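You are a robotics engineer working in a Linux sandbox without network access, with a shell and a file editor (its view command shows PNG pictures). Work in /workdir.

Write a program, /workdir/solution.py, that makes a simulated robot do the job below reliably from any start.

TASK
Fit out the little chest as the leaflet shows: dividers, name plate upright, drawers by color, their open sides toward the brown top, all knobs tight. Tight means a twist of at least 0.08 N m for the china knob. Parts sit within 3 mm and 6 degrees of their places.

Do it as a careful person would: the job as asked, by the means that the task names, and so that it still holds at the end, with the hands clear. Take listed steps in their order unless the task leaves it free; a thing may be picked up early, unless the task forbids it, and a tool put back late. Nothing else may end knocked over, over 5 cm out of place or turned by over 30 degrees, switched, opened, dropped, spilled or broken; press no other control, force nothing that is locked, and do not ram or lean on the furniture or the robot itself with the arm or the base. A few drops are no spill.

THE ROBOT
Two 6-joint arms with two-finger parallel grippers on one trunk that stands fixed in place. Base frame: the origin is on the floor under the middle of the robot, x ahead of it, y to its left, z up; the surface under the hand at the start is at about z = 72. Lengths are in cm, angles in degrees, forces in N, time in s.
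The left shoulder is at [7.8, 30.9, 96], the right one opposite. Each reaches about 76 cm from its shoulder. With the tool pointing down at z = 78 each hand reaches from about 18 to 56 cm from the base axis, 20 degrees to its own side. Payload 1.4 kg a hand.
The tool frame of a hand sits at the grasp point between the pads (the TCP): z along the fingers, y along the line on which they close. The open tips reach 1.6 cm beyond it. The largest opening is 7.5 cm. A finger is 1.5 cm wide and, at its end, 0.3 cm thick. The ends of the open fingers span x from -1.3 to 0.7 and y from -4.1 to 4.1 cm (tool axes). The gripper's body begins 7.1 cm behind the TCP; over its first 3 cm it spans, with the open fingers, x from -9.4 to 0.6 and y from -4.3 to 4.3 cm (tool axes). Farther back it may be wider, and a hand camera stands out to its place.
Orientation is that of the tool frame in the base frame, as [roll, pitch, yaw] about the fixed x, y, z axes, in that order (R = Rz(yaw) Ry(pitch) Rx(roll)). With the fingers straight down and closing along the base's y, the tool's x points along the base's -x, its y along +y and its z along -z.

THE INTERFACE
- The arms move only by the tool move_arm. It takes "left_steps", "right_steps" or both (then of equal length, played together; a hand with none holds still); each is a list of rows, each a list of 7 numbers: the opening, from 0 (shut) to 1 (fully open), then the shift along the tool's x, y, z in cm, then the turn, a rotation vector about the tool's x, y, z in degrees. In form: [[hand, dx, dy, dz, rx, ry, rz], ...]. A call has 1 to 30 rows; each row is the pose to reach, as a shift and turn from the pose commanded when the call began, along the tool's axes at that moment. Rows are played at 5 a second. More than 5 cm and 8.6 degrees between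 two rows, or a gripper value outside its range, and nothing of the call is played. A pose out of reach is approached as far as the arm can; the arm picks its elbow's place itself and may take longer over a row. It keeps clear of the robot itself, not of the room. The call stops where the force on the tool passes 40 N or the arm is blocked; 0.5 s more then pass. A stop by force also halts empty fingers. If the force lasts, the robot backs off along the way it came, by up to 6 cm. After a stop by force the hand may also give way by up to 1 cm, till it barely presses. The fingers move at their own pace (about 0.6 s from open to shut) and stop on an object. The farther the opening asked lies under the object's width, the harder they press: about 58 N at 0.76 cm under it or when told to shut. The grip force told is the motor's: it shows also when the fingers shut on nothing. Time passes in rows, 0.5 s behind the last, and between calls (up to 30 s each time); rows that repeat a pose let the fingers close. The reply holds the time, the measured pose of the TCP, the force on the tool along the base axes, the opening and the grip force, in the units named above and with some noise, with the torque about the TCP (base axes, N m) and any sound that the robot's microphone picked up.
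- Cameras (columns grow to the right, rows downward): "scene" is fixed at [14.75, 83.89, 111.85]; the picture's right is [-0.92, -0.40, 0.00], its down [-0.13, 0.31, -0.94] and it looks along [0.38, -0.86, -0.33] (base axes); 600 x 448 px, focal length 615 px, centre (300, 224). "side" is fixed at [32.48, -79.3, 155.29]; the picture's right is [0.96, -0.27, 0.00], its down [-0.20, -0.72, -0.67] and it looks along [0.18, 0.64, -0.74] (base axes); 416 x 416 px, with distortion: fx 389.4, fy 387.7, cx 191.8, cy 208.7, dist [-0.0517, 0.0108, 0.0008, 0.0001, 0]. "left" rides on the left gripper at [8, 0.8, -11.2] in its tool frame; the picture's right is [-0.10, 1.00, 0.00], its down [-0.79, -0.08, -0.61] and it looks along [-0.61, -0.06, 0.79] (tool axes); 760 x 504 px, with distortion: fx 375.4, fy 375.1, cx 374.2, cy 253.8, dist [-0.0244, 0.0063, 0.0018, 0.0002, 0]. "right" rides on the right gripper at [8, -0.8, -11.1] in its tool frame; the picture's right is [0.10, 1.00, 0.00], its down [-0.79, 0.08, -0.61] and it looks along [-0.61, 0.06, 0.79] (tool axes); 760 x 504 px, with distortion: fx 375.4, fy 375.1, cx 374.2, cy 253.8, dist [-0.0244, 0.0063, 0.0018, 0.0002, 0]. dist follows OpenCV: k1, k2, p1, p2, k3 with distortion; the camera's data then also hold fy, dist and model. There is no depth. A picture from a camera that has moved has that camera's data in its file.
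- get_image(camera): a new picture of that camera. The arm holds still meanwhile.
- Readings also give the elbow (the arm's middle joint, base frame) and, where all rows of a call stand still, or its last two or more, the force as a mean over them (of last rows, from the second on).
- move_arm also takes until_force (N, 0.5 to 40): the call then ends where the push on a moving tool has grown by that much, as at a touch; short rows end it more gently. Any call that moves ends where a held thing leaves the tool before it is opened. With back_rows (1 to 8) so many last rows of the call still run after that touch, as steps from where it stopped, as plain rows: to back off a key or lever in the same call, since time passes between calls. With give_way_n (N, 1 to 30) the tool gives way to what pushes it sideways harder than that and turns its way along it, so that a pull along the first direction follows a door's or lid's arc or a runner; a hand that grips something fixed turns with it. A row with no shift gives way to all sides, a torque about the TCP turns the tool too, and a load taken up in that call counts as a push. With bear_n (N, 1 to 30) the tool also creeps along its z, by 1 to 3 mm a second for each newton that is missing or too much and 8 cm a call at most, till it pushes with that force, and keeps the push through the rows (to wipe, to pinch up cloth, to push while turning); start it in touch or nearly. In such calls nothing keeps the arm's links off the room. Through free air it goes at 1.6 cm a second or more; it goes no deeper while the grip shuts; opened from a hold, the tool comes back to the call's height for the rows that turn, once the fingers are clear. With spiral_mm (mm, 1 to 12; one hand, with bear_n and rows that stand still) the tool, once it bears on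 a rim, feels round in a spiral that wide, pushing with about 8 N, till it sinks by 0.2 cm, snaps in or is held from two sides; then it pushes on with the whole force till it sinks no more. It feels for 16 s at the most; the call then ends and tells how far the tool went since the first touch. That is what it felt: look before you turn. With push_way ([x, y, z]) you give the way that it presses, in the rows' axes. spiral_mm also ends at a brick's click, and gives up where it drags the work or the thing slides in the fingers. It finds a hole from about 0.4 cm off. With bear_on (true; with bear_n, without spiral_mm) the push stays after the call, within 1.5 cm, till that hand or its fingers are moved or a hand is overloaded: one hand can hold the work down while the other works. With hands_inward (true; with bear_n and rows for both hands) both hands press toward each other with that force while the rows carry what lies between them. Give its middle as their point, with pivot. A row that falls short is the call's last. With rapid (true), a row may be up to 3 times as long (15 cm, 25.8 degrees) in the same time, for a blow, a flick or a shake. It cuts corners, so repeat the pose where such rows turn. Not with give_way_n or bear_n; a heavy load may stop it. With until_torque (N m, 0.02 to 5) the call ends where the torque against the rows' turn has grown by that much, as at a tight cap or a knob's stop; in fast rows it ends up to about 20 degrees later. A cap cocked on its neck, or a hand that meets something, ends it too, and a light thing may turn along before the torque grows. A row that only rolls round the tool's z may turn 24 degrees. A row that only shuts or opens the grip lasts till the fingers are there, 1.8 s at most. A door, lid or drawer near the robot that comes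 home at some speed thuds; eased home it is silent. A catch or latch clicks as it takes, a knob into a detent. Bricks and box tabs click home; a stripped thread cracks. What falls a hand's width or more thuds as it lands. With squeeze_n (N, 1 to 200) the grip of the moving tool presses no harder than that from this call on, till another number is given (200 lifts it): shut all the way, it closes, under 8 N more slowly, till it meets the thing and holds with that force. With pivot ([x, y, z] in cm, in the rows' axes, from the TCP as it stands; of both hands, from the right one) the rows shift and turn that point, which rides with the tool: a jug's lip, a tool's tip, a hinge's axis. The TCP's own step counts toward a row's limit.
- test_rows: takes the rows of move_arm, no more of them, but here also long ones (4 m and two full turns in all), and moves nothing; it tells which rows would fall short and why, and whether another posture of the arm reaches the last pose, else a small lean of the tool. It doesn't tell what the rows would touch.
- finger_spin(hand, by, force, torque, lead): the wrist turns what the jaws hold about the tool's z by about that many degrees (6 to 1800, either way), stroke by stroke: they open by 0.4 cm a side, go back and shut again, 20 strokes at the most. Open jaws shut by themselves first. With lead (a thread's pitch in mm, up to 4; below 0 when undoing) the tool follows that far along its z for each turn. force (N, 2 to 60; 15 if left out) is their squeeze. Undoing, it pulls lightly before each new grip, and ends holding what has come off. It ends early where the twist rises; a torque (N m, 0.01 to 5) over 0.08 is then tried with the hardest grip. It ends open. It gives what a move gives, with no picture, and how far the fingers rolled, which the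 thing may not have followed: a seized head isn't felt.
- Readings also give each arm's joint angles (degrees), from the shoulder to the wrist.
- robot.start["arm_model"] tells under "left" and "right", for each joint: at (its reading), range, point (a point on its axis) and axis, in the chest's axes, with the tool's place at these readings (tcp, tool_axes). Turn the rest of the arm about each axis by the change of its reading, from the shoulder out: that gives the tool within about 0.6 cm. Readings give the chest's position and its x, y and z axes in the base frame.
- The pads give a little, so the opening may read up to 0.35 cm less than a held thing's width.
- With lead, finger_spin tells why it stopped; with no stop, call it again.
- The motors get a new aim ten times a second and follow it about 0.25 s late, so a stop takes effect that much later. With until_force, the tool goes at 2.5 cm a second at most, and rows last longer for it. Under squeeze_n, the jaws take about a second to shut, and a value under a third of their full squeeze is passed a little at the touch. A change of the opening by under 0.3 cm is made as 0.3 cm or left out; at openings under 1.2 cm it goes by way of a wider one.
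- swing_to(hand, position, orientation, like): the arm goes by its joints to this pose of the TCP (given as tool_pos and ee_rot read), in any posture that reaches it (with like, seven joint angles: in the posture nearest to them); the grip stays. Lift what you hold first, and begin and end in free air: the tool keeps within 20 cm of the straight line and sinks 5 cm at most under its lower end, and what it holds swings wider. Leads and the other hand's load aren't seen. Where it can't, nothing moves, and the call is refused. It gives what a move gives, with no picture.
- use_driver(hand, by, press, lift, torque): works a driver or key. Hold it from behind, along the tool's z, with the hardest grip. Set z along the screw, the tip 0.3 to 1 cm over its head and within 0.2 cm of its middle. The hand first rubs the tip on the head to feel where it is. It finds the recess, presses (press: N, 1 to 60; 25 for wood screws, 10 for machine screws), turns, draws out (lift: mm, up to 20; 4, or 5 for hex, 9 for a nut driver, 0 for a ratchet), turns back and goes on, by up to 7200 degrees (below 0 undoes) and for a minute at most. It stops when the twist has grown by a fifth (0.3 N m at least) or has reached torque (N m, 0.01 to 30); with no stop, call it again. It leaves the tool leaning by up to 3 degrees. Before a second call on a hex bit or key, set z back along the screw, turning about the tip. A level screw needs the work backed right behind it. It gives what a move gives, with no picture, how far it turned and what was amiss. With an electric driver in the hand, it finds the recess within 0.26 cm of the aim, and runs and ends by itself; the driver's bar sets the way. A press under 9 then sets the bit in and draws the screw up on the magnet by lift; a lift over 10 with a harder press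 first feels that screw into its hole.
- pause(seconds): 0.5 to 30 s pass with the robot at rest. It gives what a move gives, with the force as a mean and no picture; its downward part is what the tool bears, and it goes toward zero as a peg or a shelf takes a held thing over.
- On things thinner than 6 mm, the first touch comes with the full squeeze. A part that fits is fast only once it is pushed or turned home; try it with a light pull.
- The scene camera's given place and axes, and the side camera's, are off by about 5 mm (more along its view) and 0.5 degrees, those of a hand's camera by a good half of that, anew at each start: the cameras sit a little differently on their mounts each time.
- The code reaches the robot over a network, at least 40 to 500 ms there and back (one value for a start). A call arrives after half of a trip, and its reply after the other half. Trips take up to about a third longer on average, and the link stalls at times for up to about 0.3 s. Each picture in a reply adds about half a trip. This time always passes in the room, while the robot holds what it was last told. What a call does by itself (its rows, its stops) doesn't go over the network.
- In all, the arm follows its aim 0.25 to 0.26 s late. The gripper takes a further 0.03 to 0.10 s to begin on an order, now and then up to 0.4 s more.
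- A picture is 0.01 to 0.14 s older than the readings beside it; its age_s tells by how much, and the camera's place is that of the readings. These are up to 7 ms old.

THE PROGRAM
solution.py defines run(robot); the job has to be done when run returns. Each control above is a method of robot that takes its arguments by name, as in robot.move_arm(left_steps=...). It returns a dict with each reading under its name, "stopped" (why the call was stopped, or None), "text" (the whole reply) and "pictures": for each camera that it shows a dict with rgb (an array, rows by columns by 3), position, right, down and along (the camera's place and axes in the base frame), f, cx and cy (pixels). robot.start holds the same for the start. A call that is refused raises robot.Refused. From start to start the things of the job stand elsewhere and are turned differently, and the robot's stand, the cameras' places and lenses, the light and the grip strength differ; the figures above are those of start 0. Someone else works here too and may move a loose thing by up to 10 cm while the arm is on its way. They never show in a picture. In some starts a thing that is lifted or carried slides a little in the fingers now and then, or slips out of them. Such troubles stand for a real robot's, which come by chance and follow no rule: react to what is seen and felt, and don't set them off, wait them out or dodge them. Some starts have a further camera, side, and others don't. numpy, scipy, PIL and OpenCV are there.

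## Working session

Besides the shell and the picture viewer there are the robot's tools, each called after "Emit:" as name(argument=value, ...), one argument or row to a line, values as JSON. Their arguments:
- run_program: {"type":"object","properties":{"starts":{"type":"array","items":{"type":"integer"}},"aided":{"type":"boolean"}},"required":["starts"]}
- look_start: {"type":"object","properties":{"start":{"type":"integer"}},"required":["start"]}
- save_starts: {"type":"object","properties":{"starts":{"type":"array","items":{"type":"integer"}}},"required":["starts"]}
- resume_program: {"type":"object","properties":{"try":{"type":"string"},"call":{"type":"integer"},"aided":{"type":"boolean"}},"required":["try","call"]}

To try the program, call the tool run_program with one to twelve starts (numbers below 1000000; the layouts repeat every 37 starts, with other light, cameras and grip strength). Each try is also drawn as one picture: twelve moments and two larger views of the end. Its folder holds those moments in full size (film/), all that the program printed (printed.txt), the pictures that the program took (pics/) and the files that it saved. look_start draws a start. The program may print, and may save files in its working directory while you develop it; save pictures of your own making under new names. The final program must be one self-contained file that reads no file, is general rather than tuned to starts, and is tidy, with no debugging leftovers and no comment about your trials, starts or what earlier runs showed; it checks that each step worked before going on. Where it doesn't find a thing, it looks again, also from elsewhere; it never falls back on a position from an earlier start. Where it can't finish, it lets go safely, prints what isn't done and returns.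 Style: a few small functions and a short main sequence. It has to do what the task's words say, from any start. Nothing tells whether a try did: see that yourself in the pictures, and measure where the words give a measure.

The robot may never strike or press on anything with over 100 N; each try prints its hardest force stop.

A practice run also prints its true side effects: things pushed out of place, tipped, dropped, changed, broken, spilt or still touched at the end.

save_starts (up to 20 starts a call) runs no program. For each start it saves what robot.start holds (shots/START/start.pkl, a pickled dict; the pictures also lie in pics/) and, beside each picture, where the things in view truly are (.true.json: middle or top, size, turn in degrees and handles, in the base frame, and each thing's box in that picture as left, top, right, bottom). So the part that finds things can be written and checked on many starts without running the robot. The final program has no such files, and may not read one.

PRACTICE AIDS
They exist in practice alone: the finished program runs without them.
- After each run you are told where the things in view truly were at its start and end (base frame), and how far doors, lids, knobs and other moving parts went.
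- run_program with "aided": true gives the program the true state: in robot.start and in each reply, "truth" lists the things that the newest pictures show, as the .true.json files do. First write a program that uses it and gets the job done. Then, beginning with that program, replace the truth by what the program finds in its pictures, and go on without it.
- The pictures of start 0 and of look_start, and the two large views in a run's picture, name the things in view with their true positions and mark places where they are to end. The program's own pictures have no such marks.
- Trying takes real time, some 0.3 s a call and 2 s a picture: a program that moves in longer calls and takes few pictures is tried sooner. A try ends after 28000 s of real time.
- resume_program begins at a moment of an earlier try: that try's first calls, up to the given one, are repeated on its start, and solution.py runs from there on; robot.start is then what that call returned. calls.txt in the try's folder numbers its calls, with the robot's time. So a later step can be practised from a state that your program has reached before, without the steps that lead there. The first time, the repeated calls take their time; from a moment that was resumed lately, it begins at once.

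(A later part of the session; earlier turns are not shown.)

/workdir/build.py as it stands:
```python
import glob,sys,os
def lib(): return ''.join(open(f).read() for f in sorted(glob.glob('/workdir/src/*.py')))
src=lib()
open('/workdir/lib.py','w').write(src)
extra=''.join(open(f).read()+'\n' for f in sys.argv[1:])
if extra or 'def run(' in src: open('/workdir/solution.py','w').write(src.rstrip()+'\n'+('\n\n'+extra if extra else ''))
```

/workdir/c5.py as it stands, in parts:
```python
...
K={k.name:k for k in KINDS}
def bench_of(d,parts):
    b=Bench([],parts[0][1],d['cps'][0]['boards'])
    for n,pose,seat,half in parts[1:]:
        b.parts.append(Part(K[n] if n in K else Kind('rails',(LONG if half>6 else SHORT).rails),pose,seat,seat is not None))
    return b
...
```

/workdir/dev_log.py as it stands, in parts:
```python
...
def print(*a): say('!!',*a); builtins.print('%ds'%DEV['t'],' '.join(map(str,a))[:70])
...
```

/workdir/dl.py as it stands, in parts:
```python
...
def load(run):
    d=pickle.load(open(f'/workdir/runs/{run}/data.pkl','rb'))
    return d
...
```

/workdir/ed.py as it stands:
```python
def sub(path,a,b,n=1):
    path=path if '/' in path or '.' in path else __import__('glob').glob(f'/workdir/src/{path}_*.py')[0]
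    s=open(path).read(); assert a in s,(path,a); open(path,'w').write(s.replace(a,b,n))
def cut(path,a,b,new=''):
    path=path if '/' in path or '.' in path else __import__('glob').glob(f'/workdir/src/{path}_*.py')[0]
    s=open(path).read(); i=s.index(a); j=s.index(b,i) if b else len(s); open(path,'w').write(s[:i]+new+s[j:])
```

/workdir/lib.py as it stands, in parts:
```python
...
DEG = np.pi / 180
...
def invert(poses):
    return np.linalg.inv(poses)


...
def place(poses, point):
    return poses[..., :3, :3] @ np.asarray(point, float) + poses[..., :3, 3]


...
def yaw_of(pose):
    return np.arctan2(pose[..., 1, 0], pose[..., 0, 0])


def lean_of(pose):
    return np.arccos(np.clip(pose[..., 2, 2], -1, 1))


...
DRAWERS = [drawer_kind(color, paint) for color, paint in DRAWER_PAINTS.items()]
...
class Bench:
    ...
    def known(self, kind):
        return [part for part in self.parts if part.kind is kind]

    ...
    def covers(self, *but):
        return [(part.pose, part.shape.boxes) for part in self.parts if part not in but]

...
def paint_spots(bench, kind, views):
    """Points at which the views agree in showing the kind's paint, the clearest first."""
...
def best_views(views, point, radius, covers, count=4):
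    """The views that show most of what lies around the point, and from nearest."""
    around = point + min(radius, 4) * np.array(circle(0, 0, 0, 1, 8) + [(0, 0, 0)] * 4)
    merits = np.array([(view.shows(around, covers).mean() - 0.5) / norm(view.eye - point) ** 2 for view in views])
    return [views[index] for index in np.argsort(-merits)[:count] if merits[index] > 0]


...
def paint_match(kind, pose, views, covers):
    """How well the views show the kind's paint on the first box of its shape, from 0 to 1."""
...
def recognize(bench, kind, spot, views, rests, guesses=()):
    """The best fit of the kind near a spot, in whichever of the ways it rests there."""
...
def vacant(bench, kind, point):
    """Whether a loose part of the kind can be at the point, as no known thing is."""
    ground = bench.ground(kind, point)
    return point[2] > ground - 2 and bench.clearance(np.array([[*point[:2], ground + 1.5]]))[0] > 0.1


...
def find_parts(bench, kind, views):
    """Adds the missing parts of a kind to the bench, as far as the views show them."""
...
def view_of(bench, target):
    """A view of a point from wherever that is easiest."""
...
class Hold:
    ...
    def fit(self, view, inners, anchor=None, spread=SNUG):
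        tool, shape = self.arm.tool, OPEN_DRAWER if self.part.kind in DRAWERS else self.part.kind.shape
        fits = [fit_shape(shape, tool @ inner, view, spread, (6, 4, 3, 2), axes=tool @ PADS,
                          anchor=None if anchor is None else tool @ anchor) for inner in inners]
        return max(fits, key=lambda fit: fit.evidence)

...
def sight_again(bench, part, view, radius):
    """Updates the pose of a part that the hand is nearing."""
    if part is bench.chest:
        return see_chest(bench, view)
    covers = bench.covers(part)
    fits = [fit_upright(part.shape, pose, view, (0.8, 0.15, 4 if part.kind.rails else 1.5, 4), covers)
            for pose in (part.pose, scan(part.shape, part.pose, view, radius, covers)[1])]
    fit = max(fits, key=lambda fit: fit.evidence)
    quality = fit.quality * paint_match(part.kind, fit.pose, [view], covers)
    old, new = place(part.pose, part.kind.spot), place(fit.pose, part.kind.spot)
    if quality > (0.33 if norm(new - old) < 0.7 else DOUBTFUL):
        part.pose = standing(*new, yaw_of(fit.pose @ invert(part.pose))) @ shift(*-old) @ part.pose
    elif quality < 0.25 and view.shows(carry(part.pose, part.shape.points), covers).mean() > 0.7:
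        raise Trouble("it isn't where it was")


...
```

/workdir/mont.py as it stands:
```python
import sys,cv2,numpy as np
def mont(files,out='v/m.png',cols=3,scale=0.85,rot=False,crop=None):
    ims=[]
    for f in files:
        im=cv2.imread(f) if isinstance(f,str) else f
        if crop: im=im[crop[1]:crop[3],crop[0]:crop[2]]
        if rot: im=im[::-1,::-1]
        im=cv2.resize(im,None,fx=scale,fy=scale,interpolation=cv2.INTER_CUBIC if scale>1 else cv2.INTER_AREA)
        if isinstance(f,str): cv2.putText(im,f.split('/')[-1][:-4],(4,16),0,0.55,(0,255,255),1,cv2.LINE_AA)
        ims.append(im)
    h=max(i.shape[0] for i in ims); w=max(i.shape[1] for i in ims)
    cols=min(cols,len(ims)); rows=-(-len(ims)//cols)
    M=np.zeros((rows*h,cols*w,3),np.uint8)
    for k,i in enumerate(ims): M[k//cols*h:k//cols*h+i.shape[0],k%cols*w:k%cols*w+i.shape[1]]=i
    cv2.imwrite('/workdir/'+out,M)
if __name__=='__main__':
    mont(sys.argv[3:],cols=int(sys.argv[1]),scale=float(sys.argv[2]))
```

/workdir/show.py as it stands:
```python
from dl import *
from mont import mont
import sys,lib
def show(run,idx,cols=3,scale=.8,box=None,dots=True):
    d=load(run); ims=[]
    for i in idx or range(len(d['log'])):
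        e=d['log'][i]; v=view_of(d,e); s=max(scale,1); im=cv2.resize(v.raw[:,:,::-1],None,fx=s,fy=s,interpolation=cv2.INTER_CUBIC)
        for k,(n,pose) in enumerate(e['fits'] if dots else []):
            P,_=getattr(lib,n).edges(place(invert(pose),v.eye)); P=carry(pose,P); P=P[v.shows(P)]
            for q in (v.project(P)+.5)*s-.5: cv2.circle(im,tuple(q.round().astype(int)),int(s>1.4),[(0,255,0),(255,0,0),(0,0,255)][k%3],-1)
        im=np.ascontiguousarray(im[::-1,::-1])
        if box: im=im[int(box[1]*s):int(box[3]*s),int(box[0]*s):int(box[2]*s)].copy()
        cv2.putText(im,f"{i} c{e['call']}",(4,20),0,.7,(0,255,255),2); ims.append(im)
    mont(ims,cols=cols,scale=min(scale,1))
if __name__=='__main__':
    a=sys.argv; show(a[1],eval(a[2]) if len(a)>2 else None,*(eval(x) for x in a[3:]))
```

```bash
cd /workdir; sed -n 254,320p runs/041_start147/log.txt | cut -c1-170; python show.py 041_start147 "[198,222,223,224,225]" 3 0.8
```

```text
786/1687s !! teal drawer: it isn't where it was
795/1699s DRAG [37.54  8.46] 133 None
795/1699s CP 15 green drawer
803/1712s  close q0.62 vote 2.0 pics [227, 228]
803/1712s LOCATE green drawer [34.3 39.3 75.7] l86 y-37 T[34.3, 38.6, 75.7] y-55 t87
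803/1712s  plan left w4.9 slant90 lean0 roll-105 room12 -> stand [36.5 31. ] l87
808/1721s   sight #229 [ 0.03 -0.08  0.07] paint 0.99
810/1723s   sight #230 [ 0.07 -0.08  0.26] paint 0.99
812/1729s   grasped [ 0.    0.15  0.19 -0.3  -0.12 -0.05] gap 4.8
815/1732s   held #231 q[0.62 0.61] [-0.2 -0.  -0.3 -0.4  0.   0.5] gap 4.8
820/1747s   let go tz 0.06 [-2.1, -1.1, 3.1]
830/1762s  close q0.62 vote 2.0 pics [233, 234]
830/1762s LOCATE green drawer [35.2 33.1 75.6] l86 y111 T[34.8, 33.2, 75.7] y119 t87
830/1762s  plan left w4.9 slant45 lean0 roll-80 room37 -> stand [26.  20.5] l0
835/1773s   sight #235 [0.12 0.17 0.15] paint 0.83
837/1774s   sight #236 [ 0.01 -0.06  0.36] paint 0.80
839/1780s   grasped [ 0.04  0.02  0.06 -0.15 -0.08  0.  ] gap 4.8
842/1783s   held #237 q[0.75] [-0.1  0.  -0.   0.1 -2.1  0.1] gap 4.8
847/1797s   let go tz -0.01 [-1.3, 0.6, 5.0]
857/1813s  close q0.43 vote 2.0 pics [239, 240]
857/1813s !! SEARCH green drawer
879/1861s  close q0.60 vote 1.1 pics [245, 246]
879/1861s LOCATE green drawer [25.5 20.2 74.6] l0 y-89 T[25.5, 20.2, 75.1] y-89 t0
879/1861s  plan left w4.9 slant0 lean0 roll-107 room10 -> SEAT [31.7 11.1] l0
885/1872s   sight #247 [0.27 0.06 0.31] paint 1.00
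887/1874s   sight #248 [ 0.05 -0.04  0.11] paint 1.00
889/1880s   grasped [-0.01  0.01  0.2  -0.17  0.12  0.16] gap 4.8
892/1882s   held #249 q[0.85] [ 0.   0.  -0.2  0.5 -0.   0.1] gap 4.8
896/1889s    #250 off [-0.17  0.03  6.35  0.12  0.28  0.55] cq0.81 [-0.1 -0.1  0.2] q[0.93] [ 0.   0.  -0.2  0.1  0.1 -0. ] T[31.8, 10.8, 82.1] y134 t1
898/1895s    #251 off [ 0.12  0.1   5.71 -0.11 -0.32 -0.04] cq0.82 [ 0.1 -0.   0.1] q[0.91] [ 0.   0.  -0.2  0.2  0.1 -0.1] T[31.6, 11.0, 81.5] y133 t0
900/1901s    #252 off [ 0.13 -0.09  3.33 -0.36 -0.32 -0.04] cq0.81 [-0.  0. -0.]  T[31.7, 11.1, 79.1] y133 t1
901/1904s   let go tz -0.04 [-0.6, -0.7, 2.6]
904/1907s   HEIGHT #253 green drawer 0.71 T[31.8, 11.1, 76.0] y133 t1
908/1914s   HEIGHT #254 green drawer 0.12 T[31.8, 11.1, 76.0] y133 t1
908/1914s CP 16 teal drawer
916/1923s  close q0.76 vote 2.0 pics [255, 256]
916/1923s LOCATE teal drawer [41.4 22.9 75.4] l161 y-65 T[41.2, 22.9, 75.0] y-66 t161
916/1923s  plan left w4.4 slant135 lean-8 roll-107 room10 -> stand [ 36.5 -18. ] l87
921/1934s   sight #257 [0.26 0.03 0.42] paint 0.79
923/1935s !! teal drawer: it isn't where it was
931/1945s DRAG [37.67  8.4 ] 133 None
931/1945s CP 17 teal drawer
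939/1955s  close q0.06 vote 2.0 pics [260, 261]
939/1955s !! SEARCH teal drawer
960/2010s  close q0.72 vote 2.0 pics [266, 267]
960/2010s LOCATE teal drawer [41.3 22.9 75.3] l162 y-66 T[41.2, 22.9, 75.0] y-66 t161
960/2010s  plan left w4.4 slant135 lean-8 roll-106 room11 -> stand [ 36.5 -18. ] l87
966/2025s   sight #268 [0.28 0.14 0.47] paint 0.90
968/2026s !! teal drawer: it isn't where it was
976/2037s DRAG [37.52  8.46] 133 None
976/2037s CP 18 teal drawer
984/2047s  close q0.75 vote 2.0 pics [271, 272]
984/2047s LOCATE teal drawer [41.4 23.  75.4] l161 y-65 T[41.2, 22.9, 75.0] y-66 t161
984/2047s  plan left w4.4 slant135 lean-8 roll-107 room10 -> stand [ 36.5 -18. ] l87
989/2059s   sight #273 [ 0.22 -0.    0.42] paint 0.78
991/2060s !! teal drawer: it isn't where it was
1000/2075s DRAG [37.68  8.46] 133 None
1000/2075s CP 19 teal drawer
1008/2089s  close q0.00 vote 2.0 pics [276, 277]
1008/2089s !! SEARCH teal drawer
1071/2324s  close q0.74 vote 2.0 pics [294, 295]
1071/2324s LOCATE teal drawer [41.3 22.9 75.3] l162 y-66 T[41.2, 22.9, 75.0] y-66 t161
1071/2324s  plan left w4.4 slant135 lean-8 roll-106 room11 -> stand [ 36.5 -18. ] l87
1077/2339s   sight #296 [0.26 0.15 0.46] paint 0.85
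1079/2340s !! teal drawer: it isn't where it was
1087/2351s !! Stopped: a step can't be finished
1089/2356s !! Not done: teal drawer, knob, knob
```

View /workdir/v/m.png

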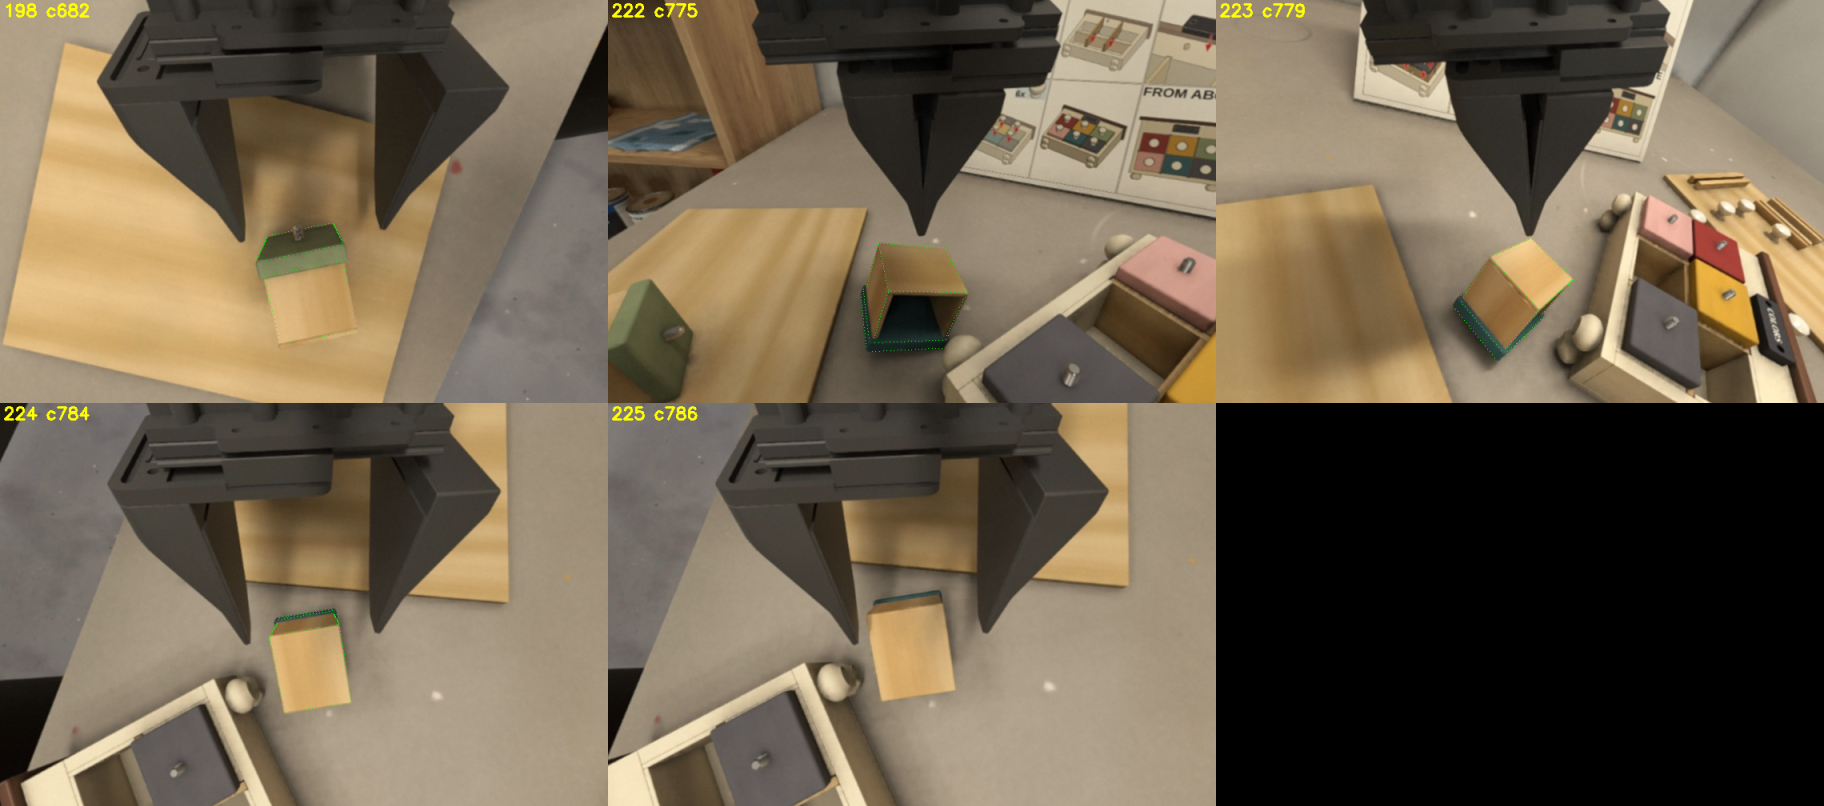

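```bash
cd /workdir; python - <<'E'
from ed import *
sub('80','''    quality = fit.quality * paint_match(part.kind, fit.pose, [view], covers)
''','''    paint_hidden = part.kind in DRAWERS and place(invert(part.pose), view.eye)[2] < 0
    quality = fit.quality * (1 if paint_hidden else paint_match(part.kind, fit.pose, [view], covers))
''')
E
grep -n -A45 "INJECT grey" runs/041_start136/log.txt | cut -c1-170; python show.py 041_start136 "[213,214,219,220,221,222]" 3 0.8
```

```text
194:562/1077s !! INJECT grey drawer near
195-566/1084s !! grey drawer: dropped on purpose
196-571/1089s DRAG [42.99  5.2 ] 101 None
197-571/1089s CP 12 red drawer
198-579/1102s  close q0.00 vote 0.4 pics [158, 159]
199-579/1102s !! SEARCH red drawer
200-705/1525s !! red drawer: it isn't in sight
201-721/1575s CP 13 pink drawer
202-729/1589s  close q0.87 vote 2.0 pics [195, 196]
203-729/1589s LOCATE pink drawer [57.4 31.9 75.5] l0 y23 T[57.5, 31.6, 76.0] y23 t0
204-729/1589s  plan left w5.7 slant22 lean0 roll70 room16 -> SEAT [46.8 -0.1] l0
205-734/1599s   sight #197 [ 0.32 -0.4   0.25] paint 1.00
206-736/1601s   sight #198 [-0.05  0.06 -0.03] paint 0.98
207-738/1607s   grasped [ 0.14  0.08  0.14 -0.19  0.11 -0.01] gap 5.59
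208-741/1610s   held #199 q[0.81] [ 0.  -0.  -0.4  0.4 -0.6  0.2] gap 5.59
209-745/1616s !! pink drawer: the chest isn't where it was
210-751/1634s   let go tz -0.03 [-0.6, -0.1, 0.1]
211-760/1648s CP 14 grey drawer
212-769/1666s  close q0.10 vote 1.8 pics [203, 204]
213-769/1666s !! SEARCH grey drawer
214-803/1797s  close q0.39 vote 2.0 pics [213, 214]
215-803/1797s !! SEARCH grey drawer
216-823/1879s  close q0.38 vote 0.0 pics [219, 220]
217-831/1924s  close q0.51 vote 1.4 pics [221, 222]
218-831/1924s  close q0.00 vote 0.0 pics []
219-831/1924s !! grey drawer: it can't be made out
220-844/1974s DRAG [43.2   3.39] 95 None
221-844/1974s CP 15 red drawer
222-844/1974s !! SEARCH red drawer
223-967/2350s !! red drawer: it isn't in sight
224-974/2370s CP 16 pink drawer
225-982/2382s  close q0.84 vote 2.0 pics [259, 260]
226-982/2382s LOCATE pink drawer [57.5 10.2 74.6] l0 y60 T[57.5, 10.0, 75.1] y60 t0
227-982/2382s  plan left w5.7 slant22 lean0 roll9 room16 -> SEAT [46.2 -2.3] l0
228-988/2392s   sight #261 [ 0.04 -0.21 -0.01] paint 0.99
229-990/2394s   sight #262 [ 0.06 -0.04 -0.02] paint 0.98
230-992/2400s   grasped [-0.16  0.09 -0.18  0.08 -0.2   0.05] gap 5.59
231-995/2403s   held #263 q[0.73] [ 0.3  0.  -0.1  0.3 -0.4 -0.1] gap 5.59
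232-1000/2409s !! pink drawer: the chest isn't where it was
233-1006/2425s   let go tz 0.02 [-3.5, 1.3, -0.2]
234-1015/2436s CP 17 grey drawer
235-1015/2436s !! SEARCH grey drawer
236-1036/2492s  close q0.40 vote 2.6 pics [271, 272]
237-1043/2533s  close q0.45 vote 0.4 pics [273, 274]
238-1047/2571s  close q0.41 vote 1.3 pics [275, 276]
239-1053/2606s  close q0.50 vote 1.8 pics [277, 278]
```

View /workdir/v/m.png

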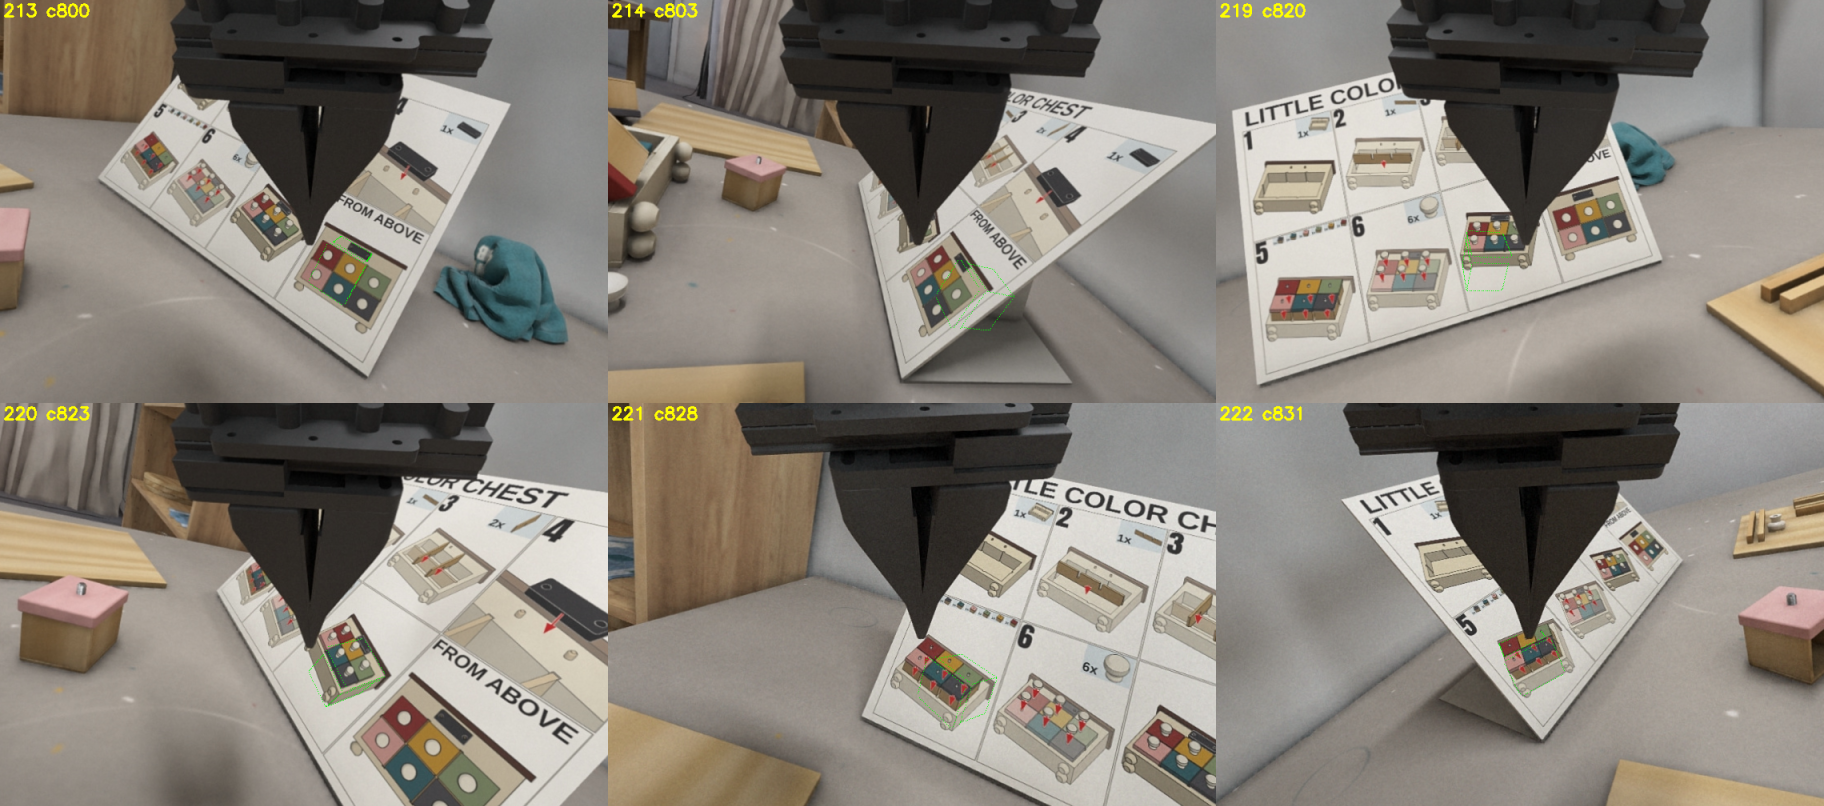

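```bash
cd /workdir; cat t7.py; python - <<'E'
from c5 import *
for run,idx in (('041_start136',range(155,203)),('041_start127',range(140,151))):
    d=load(run)
    for i in idx:
        T=d['log'][i]['truth'] or []
        print(i,[(t['name'][:5],t['centre'],round(t['yaw']),round(t['tilt'])) for t in T if t['name'].split()[0] in (('red','grey') if '136' in run else ('teal',))])
E
```

```text
from c5 import *
d=load('040_start129')
kind=K['yellow drawer']
for idx in ([168,169],[205,206],[220,221],[227,228]):
    V=[view_of(d,d['log'][i]) for i in idx]
    for v,i in zip(V,idx): v.white=d['white'][d['log'][i]['h']]
    b=bench_of(d,[p for p in d['log'][idx[0]]['parts'] if p[0]!='yellow drawer']); b.strayed.add(kind); t=time.time()
    find_parts(b,kind,V)
    for p in b.known(kind):
        f=recognize(Bench([],b.chest.pose,b.boards),kind,place(p.pose,kind.spot),V,kind.rests,[p.pose])
        print(idx,p.middle,round(lean_of(p.pose)/DEG),round(yaw_of(p.pose)/DEG),'q',f.quality,direction_vote(kind,f.pose,V,b.covers(p)),'%.0fs'%(time.time()-t))
155 [('red m', [46.6, -0.7, 79.2], 9, 111), ('grey ', [44.0, 22.3, 76.0], 142, 0)]
156 [('red m', [46.6, -0.7, 79.2], 9, 111), ('grey ', [43.1, 22.5, 83.6], 142, 2)]
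157 [('red m', [46.6, -0.7, 79.2], 9, 111), ('grey ', [36.1, 28.6, 75.0], -49, 161)]
158 [('red m', [46.6, -0.7, 79.2], 9, 111), ('grey ', [36.1, 28.6, 75.0], -49, 161)]
159 [('red m', [46.6, -0.7, 79.2], 9, 111), ('grey ', [36.1, 28.6, 75.0], -49, 161)]
160 [('red m', [46.6, -0.7, 79.2], 9, 111), ('grey ', [36.1, 28.6, 75.0], -49, 161)]
161 [('red m', [46.6, -0.7, 79.2], 9, 111), ('grey ', [36.1, 28.6, 75.0], -49, 161)]
162 [('red m', [46.6, -0.7, 79.2], 9, 111), ('grey ', [36.1, 28.6, 75.0], -49, 161)]
163 [('red m', [46.6, -0.7, 79.2], 9, 111), ('grey ', [36.1, 28.6, 75.0], -49, 161)]
164 [('red m', [46.6, -0.7, 79.2], 9, 111), ('grey ', [36.1, 28.6, 75.0], -49, 161)]
165 [('red m', [46.6, -0.7, 79.2], 9, 111), ('grey ', [36.1, 28.6, 75.0], -49, 161)]
166 [('red m', [46.6, -0.7, 79.2], 9, 111), ('grey ', [36.1, 28.6, 75.0], -49, 161)]
167 [('red m', [46.6, -0.7, 79.2], 9, 111), ('grey ', [36.1, 28.6, 75.0], -49, 161)]
168 [('red m', [46.6, -0.7, 79.2], 9, 111), ('grey ', [36.1, 28.6, 75.0], -49, 161)]
169 [('red m', [46.6, -0.7, 79.2], 9, 111), ('grey ', [36.1, 28.6, 75.0], -49, 161)]
170 [('red m', [46.6, -0.7, 79.2], 9, 111), ('grey ', [36.1, 28.6, 75.0], -49, 161)]
171 [('red m', [46.6, -0.7, 79.2], 9, 111), ('grey ', [36.1, 28.6, 75.0], -49, 161)]
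172 [('red m', [46.6, -0.7, 79.2], 9, 111), ('grey ', [36.1, 28.6, 75.0], -49, 161)]
173 [('red m', [46.6, -0.7, 79.2], 9, 111), ('grey ', [36.1, 28.6, 75.0], -49, 161)]
174 [('red m', [46.6, -0.7, 79.2], 9, 111), ('grey ', [36.1, 28.6, 75.0], -49, 161)]
175 [('red m', [46.6, -0.7, 79.2], 9, 111), ('grey ', [36.1, 28.6, 75.0], -49, 161)]
176 [('red m', [46.6, -0.7, 79.2], 9, 111), ('grey ', [36.1, 28.6, 75.0], -49, 161)]
177 [('red m', [46.6, -0.7, 79.2], 9, 111), ('grey ', [36.1, 28.6, 75.0], -49, 161)]
178 [('red m', [46.6, -0.7, 79.2], 9, 111), ('grey ', [36.1, 28.6, 75.0], -49, 161)]
179 [('red m', [46.6, -0.7, 79.2], 9, 111), ('grey ', [36.1, 28.6, 75.0], -49, 161)]
180 [('red m', [46.6, -0.7, 79.2], 9, 111), ('grey ', [36.1, 28.6, 75.0], -49, 161)]
181 [('red m', [46.6, -0.7, 79.2], 9, 111), ('grey ', [36.1, 28.6, 75.0], -49, 161)]
182 [('red m', [46.6, -0.7, 79.2], 9, 111), ('grey ', [36.1, 28.6, 75.0], -49, 161)]
183 [('red m', [46.6, -0.7, 79.2], 9, 111), ('grey ', [36.1, 28.6, 75.0], -49, 161)]
184 [('red m', [46.6, -0.7, 79.2], 9, 111), ('grey ', [36.1, 28.6, 75.0], -49, 161)]
185 [('red m', [46.6, -0.7, 79.2], 9, 111), ('grey ', [36.1, 28.6, 75.0], -49, 161)]
186 [('red m', [46.6, -0.7, 79.2], 9, 111), ('grey ', [36.1, 28.6, 75.0], -49, 161)]
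187 [('red m', [46.6, -0.7, 79.2], 9, 111), ('grey ', [36.1, 28.6, 75.0], -49, 161)]
188 [('red m', [46.6, -0.7, 79.2], 9, 111), ('grey ', [36.1, 28.6, 75.0], -49, 161)]
189 [('red m', [46.6, -0.7, 79.2], 9, 111), ('grey ', [36.1, 28.6, 75.0], -49, 161)]
190 [('red m', [46.6, -0.7, 79.2], 9, 111), ('grey ', [36.1, 28.6, 75.0], -49, 161)]
191 [('red m', [46.6, -0.7, 79.2], 9, 111), ('grey ', [36.1, 28.6, 75.0], -49, 161)]
192 [('red m', [46.6, -0.7, 79.2], 9, 111), ('grey ', [36.1, 28.6, 75.0], -49, 161)]
193 [('red m', [46.6, -0.7, 79.2], 9, 111), ('grey ', [36.1, 28.6, 75.0], -49, 161)]
194 [('red m', [46.6, -0.7, 79.2], 9, 111), ('grey ', [36.1, 28.6, 75.0], -49, 161)]
195 [('red m', [46.6, -0.7, 79.2], 9, 111), ('grey ', [36.1, 28.6, 75.0], -49, 161)]
196 [('red m', [46.6, -0.7, 79.2], 9, 111), ('grey ', [36.1, 28.6, 75.0], -49, 161)]
197 [('red m', [46.6, -0.7, 79.2], 9, 111), ('grey ', [36.1, 28.6, 75.0], -49, 161)]
198 [('red m', [46.6, -0.7, 79.2], 9, 111), ('grey ', [36.1, 28.6, 75.0], -49, 161)]
199 [('red m', [46.6, -0.7, 79.2], 9, 111), ('grey ', [36.1, 28.6, 75.0], -49, 161)]
200 [('red m', [46.3, -3.3, 79.2], -8, 109), ('grey ', [36.1, 28.6, 75.0], -49, 161)]
201 [('red m', [46.3, -3.3, 79.2], -8, 109), ('grey ', [36.1, 28.6, 75.0], -49, 161)]
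202 [('red m', [46.3, -3.3, 79.2], -8, 109), ('grey ', [36.1, 28.6, 75.0], -49, 161)]
140 [('teal ', [48.1, 28.4, 76.0], 90, 0)]
141 [('teal ', [48.1, 28.4, 76.0], 90, 0)]
142 [('teal ', [48.1, 28.4, 76.0], 90, 0)]
143 [('teal ', [48.1, 28.4, 76.0], 90, 0)]
144 [('teal ', [47.5, 28.3, 83.5], 90, 2)]
145 [('teal ', [34.8, -3.7, 82.5], -114, 1)]
146 [('teal ', [34.3, -3.6, 81.3], -115, 1)]
147 [('teal ', [35.0, -3.8, 78.9], -115, 38)]
148 [('teal ', [35.0, -3.8, 78.9], -115, 38)]
149 [('teal ', [35.0, -3.8, 78.9], -115, 38)]
150 [('teal ', [35.0, -3.8, 78.9], -115, 38)]
```

```bash
cd /workdir; python show.py 041_start136 "[157,158,159,200,202,203]" 3 0.8
```

```text
(no output)
```

View /workdir/v/m.png

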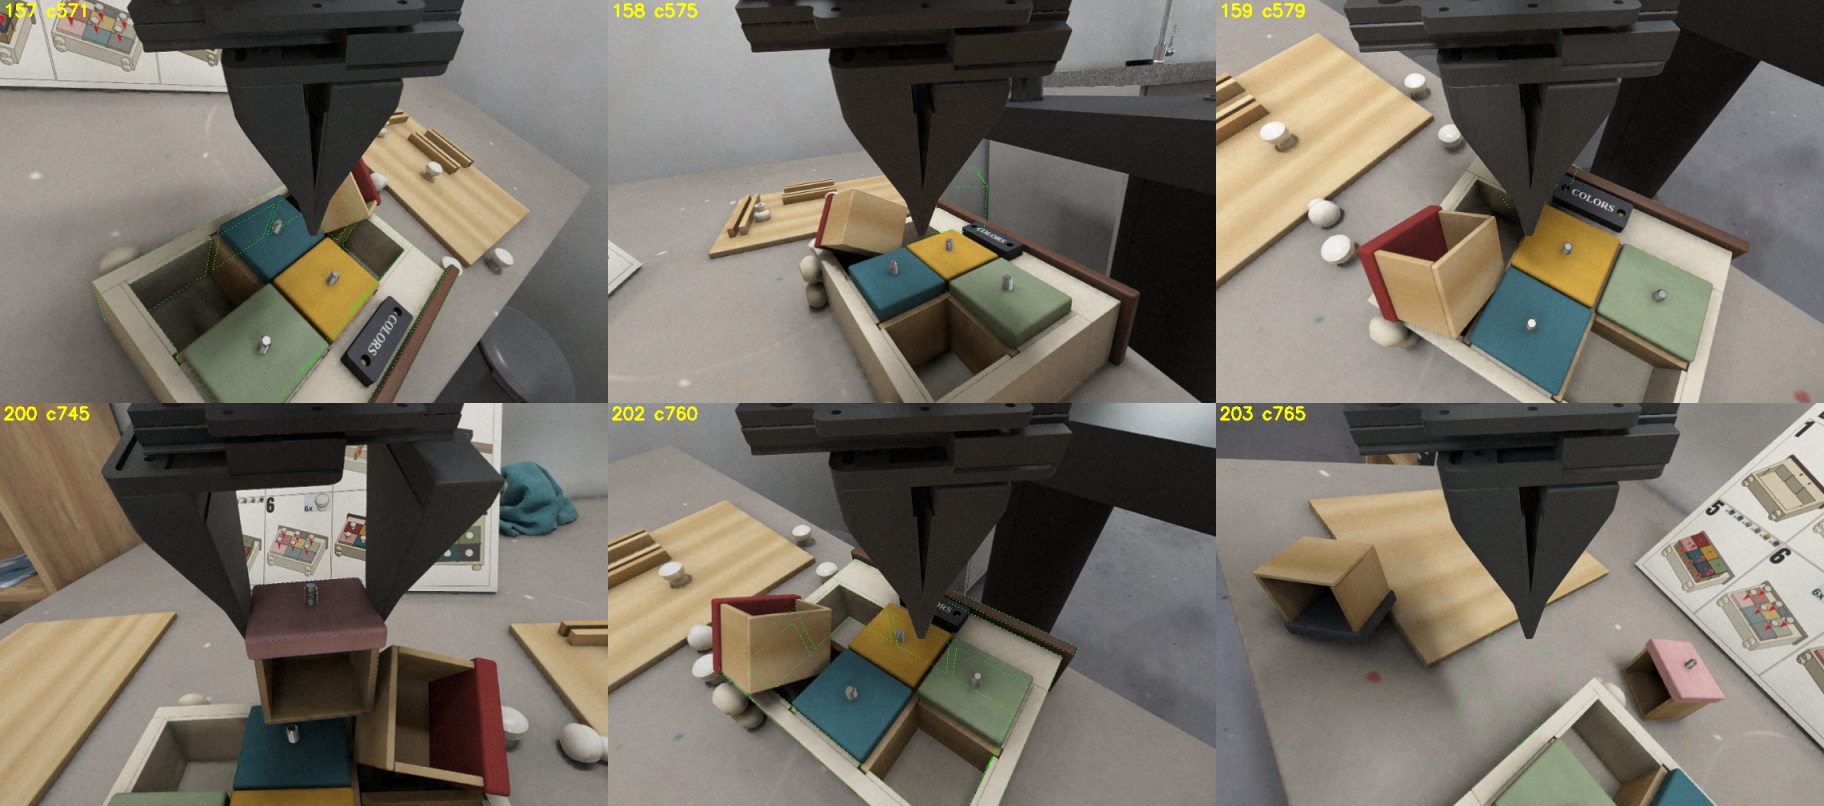

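```bash
cd /workdir; python build.py dev_log.py; cat > t12.py <<'E'
from c5 import *
CASES=[('041_start136','red drawer',[158,159]),('041_start136','red drawer',[160,161,162,163]),('041_start136','grey drawer',[203,204]),('041_start136','grey drawer',[205,206,207,208]),('041_start136','grey drawer',[205,206,207,208,209,210,211,212]),('041_start127','teal drawer',[148,149]),('041_start147','teal drawer',[200,201]),('041_start147','teal drawer',[202,203,204,205]),('041_start147','teal drawer',[278,279,280,281]),('041_start147','green drawer',[185,186]),('041_start147','green drawer',[239,240]),('040_start129','yellow drawer',[168,169]),('040_start129','yellow drawer',[205,206])]
if __name__=='__main__':
  for run,name,idx in CASES:
    d=load(run); kind=K[name]
    V=[view_of(d,d['log'][i]) for i in idx]
    for v,i in zip(V,idx): v.white=d['white'][d['log'][i]['h']]
    b=bench_of(d,[p for p in d['log'][idx[0]]['parts'] if p[0]!=name]); b.strayed.add(kind); t=time.time()
    T=[(t_['centre'],round(t_['yaw']),round(t_['tilt'])) for t_ in d['log'][idx[0]]['truth'] or [] if t_['name'].split()[0]==name.split()[0]]
    print(run,name,idx,T)
    print('  spots',[s.tolist() for s in paint_spots(b,kind,V)[:30] if vacant(b,kind,s)][:6])
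    find_parts(b,kind,V)
    for p in b.known(kind):
        b.parts.remove(p)
        f=recognize(b,kind,place(p.pose,kind.spot),best_views(V,p.middle,4,b.covers()),kind.rests[:1],[p.pose])
        print('  ->',p.middle,round(yaw_of(p.pose)/DEG),round(lean_of(p.pose)/DEG),'q%.2f'%f.quality)
    print('  %.0fs'%(time.time()-t))
E
time python t12.py
```

```text
041_start136 red drawer [158, 159] [([46.6, -0.7, 79.2], 9, 111)]
  spots [[49.0, -7.5, 73.5], [49.0, -6.0, 76.2], [46.5, -7.5, 73.5], [49.5, -20.0, 73.5], [48.5, -26.5, 73.5]]
  -> [42.81 -7.63 77.3 ] -57 132 q0.00
  20s
041_start136 red drawer [160, 161, 162, 163] [([46.6, -0.7, 79.2], 9, 111)]
  spots [[54.5, -12.0, 73.5], [52.5, -9.0, 76.2], [51.0, -7.0, 77.7], [53.0, -18.0, 74.7], [54.0, -21.5, 73.5], [71.5, 17.5, 82.6]]
  33s
041_start136 grey drawer [203, 204] [([36.1, 28.6, 75.0], -49, 161)]
  spots [[31.5, 12.5, 82.6], [31.0, 11.0, 81.0], [30.5, 16.0, 74.7], [36.5, 1.0, 76.2], [37.0, 3.5, 79.3], [73.0, 17.0, 79.3]]
  21s
041_start136 grey drawer [205, 206, 207, 208] [([36.1, 28.6, 75.0], -49, 161)]
  spots [[32.0, -2.5, 82.6], [31.0, -6.0, 81.0], [36.5, 3.5, 79.3], [32.0, 13.5, 82.6], [30.5, -10.0, 79.3], [37.0, 6.5, 82.6]]
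  23s
041_start136 grey drawer [205, 206, 207, 208, 209, 210, 211, 212] [([36.1, 28.6, 75.0], -49, 161)]
  spots [[34.0, 38.0, 82.6], [40.0, 44.5, 79.3], [41.0, 47.5, 77.7], [36.5, 6.5, 82.6], [42.0, 49.5, 76.2], [71.0, -11.5, 77.7]]
  -> [ 74.67 -10.37  74.38] 56 15 q0.59
  38s
041_start127 teal drawer [148, 149] [([35.0, -3.8, 78.9], -115, 38)]
  spots [[61.0, -27.0, 82.6], [66.0, -30.0, 81.0], [38.0, -5.0, 77.7], [35.0, -4.5, 81.0], [62.0, -12.0, 81.0], [57.0, -11.0, 82.6]]
  25s
041_start147 teal drawer [200, 201] [([41.2, 22.9, 75.0], -66, 161)]
  spots [[61.0, 13.5, 81.0], [57.5, 17.5, 82.6], [64.5, 9.0, 79.3]]
  14s
041_start147 teal drawer [202, 203, 204, 205] [([41.2, 22.9, 75.0], -66, 161)]
  spots [[56.5, -14.5, 82.6], [61.5, -17.0, 81.0], [39.5, 23.0, 73.5], [59.0, 8.5, 81.0], [57.5, 23.5, 82.6], [63.5, 7.5, 79.3]]
  -> [41.49 22.89 75.57] 114 160 q0.73
  27s
041_start147 teal drawer [278, 279, 280, 281] [([41.2, 22.9, 75.0], -66, 161)]
  spots [[39.5, 25.0, 73.5], [58.0, 9.0, 82.6], [61.0, 8.5, 81.0], [60.0, 58.5, 82.6], [62.0, 27.0, 82.6], [64.5, 7.5, 79.3]]
  -> [41.49 22.77 75.25] -66 164 q0.77
  29s
041_start147 green drawer [185, 186] [([48.5, 26.4, 75.0], -33, 158)]
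  spots [[54.5, 32.5, 82.6], [61.5, 29.0, 81.0], [48.5, 24.0, 73.5], [58.0, 13.0, 81.0], [51.0, 20.0, 82.6], [64.5, 6.0, 79.3]]
  -> [49.   26.73 75.55] 147 159 q0.73
  22s
041_start147 green drawer [239, 240] [([25.5, 20.2, 75.1], -89, 0)]
  spots [[26.0, 20.5, 77.7]]
  9s
040_start129 yellow drawer [168, 169] []
  spots [[49.5, 22.0, 77.7], [68.5, 23.0, 82.6], [73.0, 21.5, 81.0], [78.0, 20.5, 79.3], [69.5, 7.5, 82.6]]
  -> [50.65 21.54 75.4 ] -75 41 q0.77
  11s
040_start129 yellow drawer [205, 206] []
  spots [[49.0, 21.5, 76.2], [73.5, 22.5, 81.0], [70.0, 24.0, 82.6], [78.0, 20.0, 79.3], [70.5, 8.5, 82.6], [75.0, 4.0, 81.0]]
  -> [50.67 21.46 75.36] -75 42 q0.83
  12s
real	4m47.109s
user	4m44.035s
sys	0m0.730s
```

```bash
cd /workdir; for f in runs/03[3-9]_start*/log.txt runs/04*_start*/log.txt; do grep -q "slipped out" $f && { echo "== $f"; grep -B7 "slipped out" $f | grep -v sight | cut -c1-150; n=$(grep "slipped out" $f | head -1 | sed 's/.*!! //; s/:.*//'); sed -n '/slipped out/,$p' $f | grep -m1 "LOCATE $n"; }; done
```

```text
(no output)
```

```bash
cd /workdir; python show.py 041_start147 "[239,240,245,246]" 2 1.2
```

```text
(no output)
```

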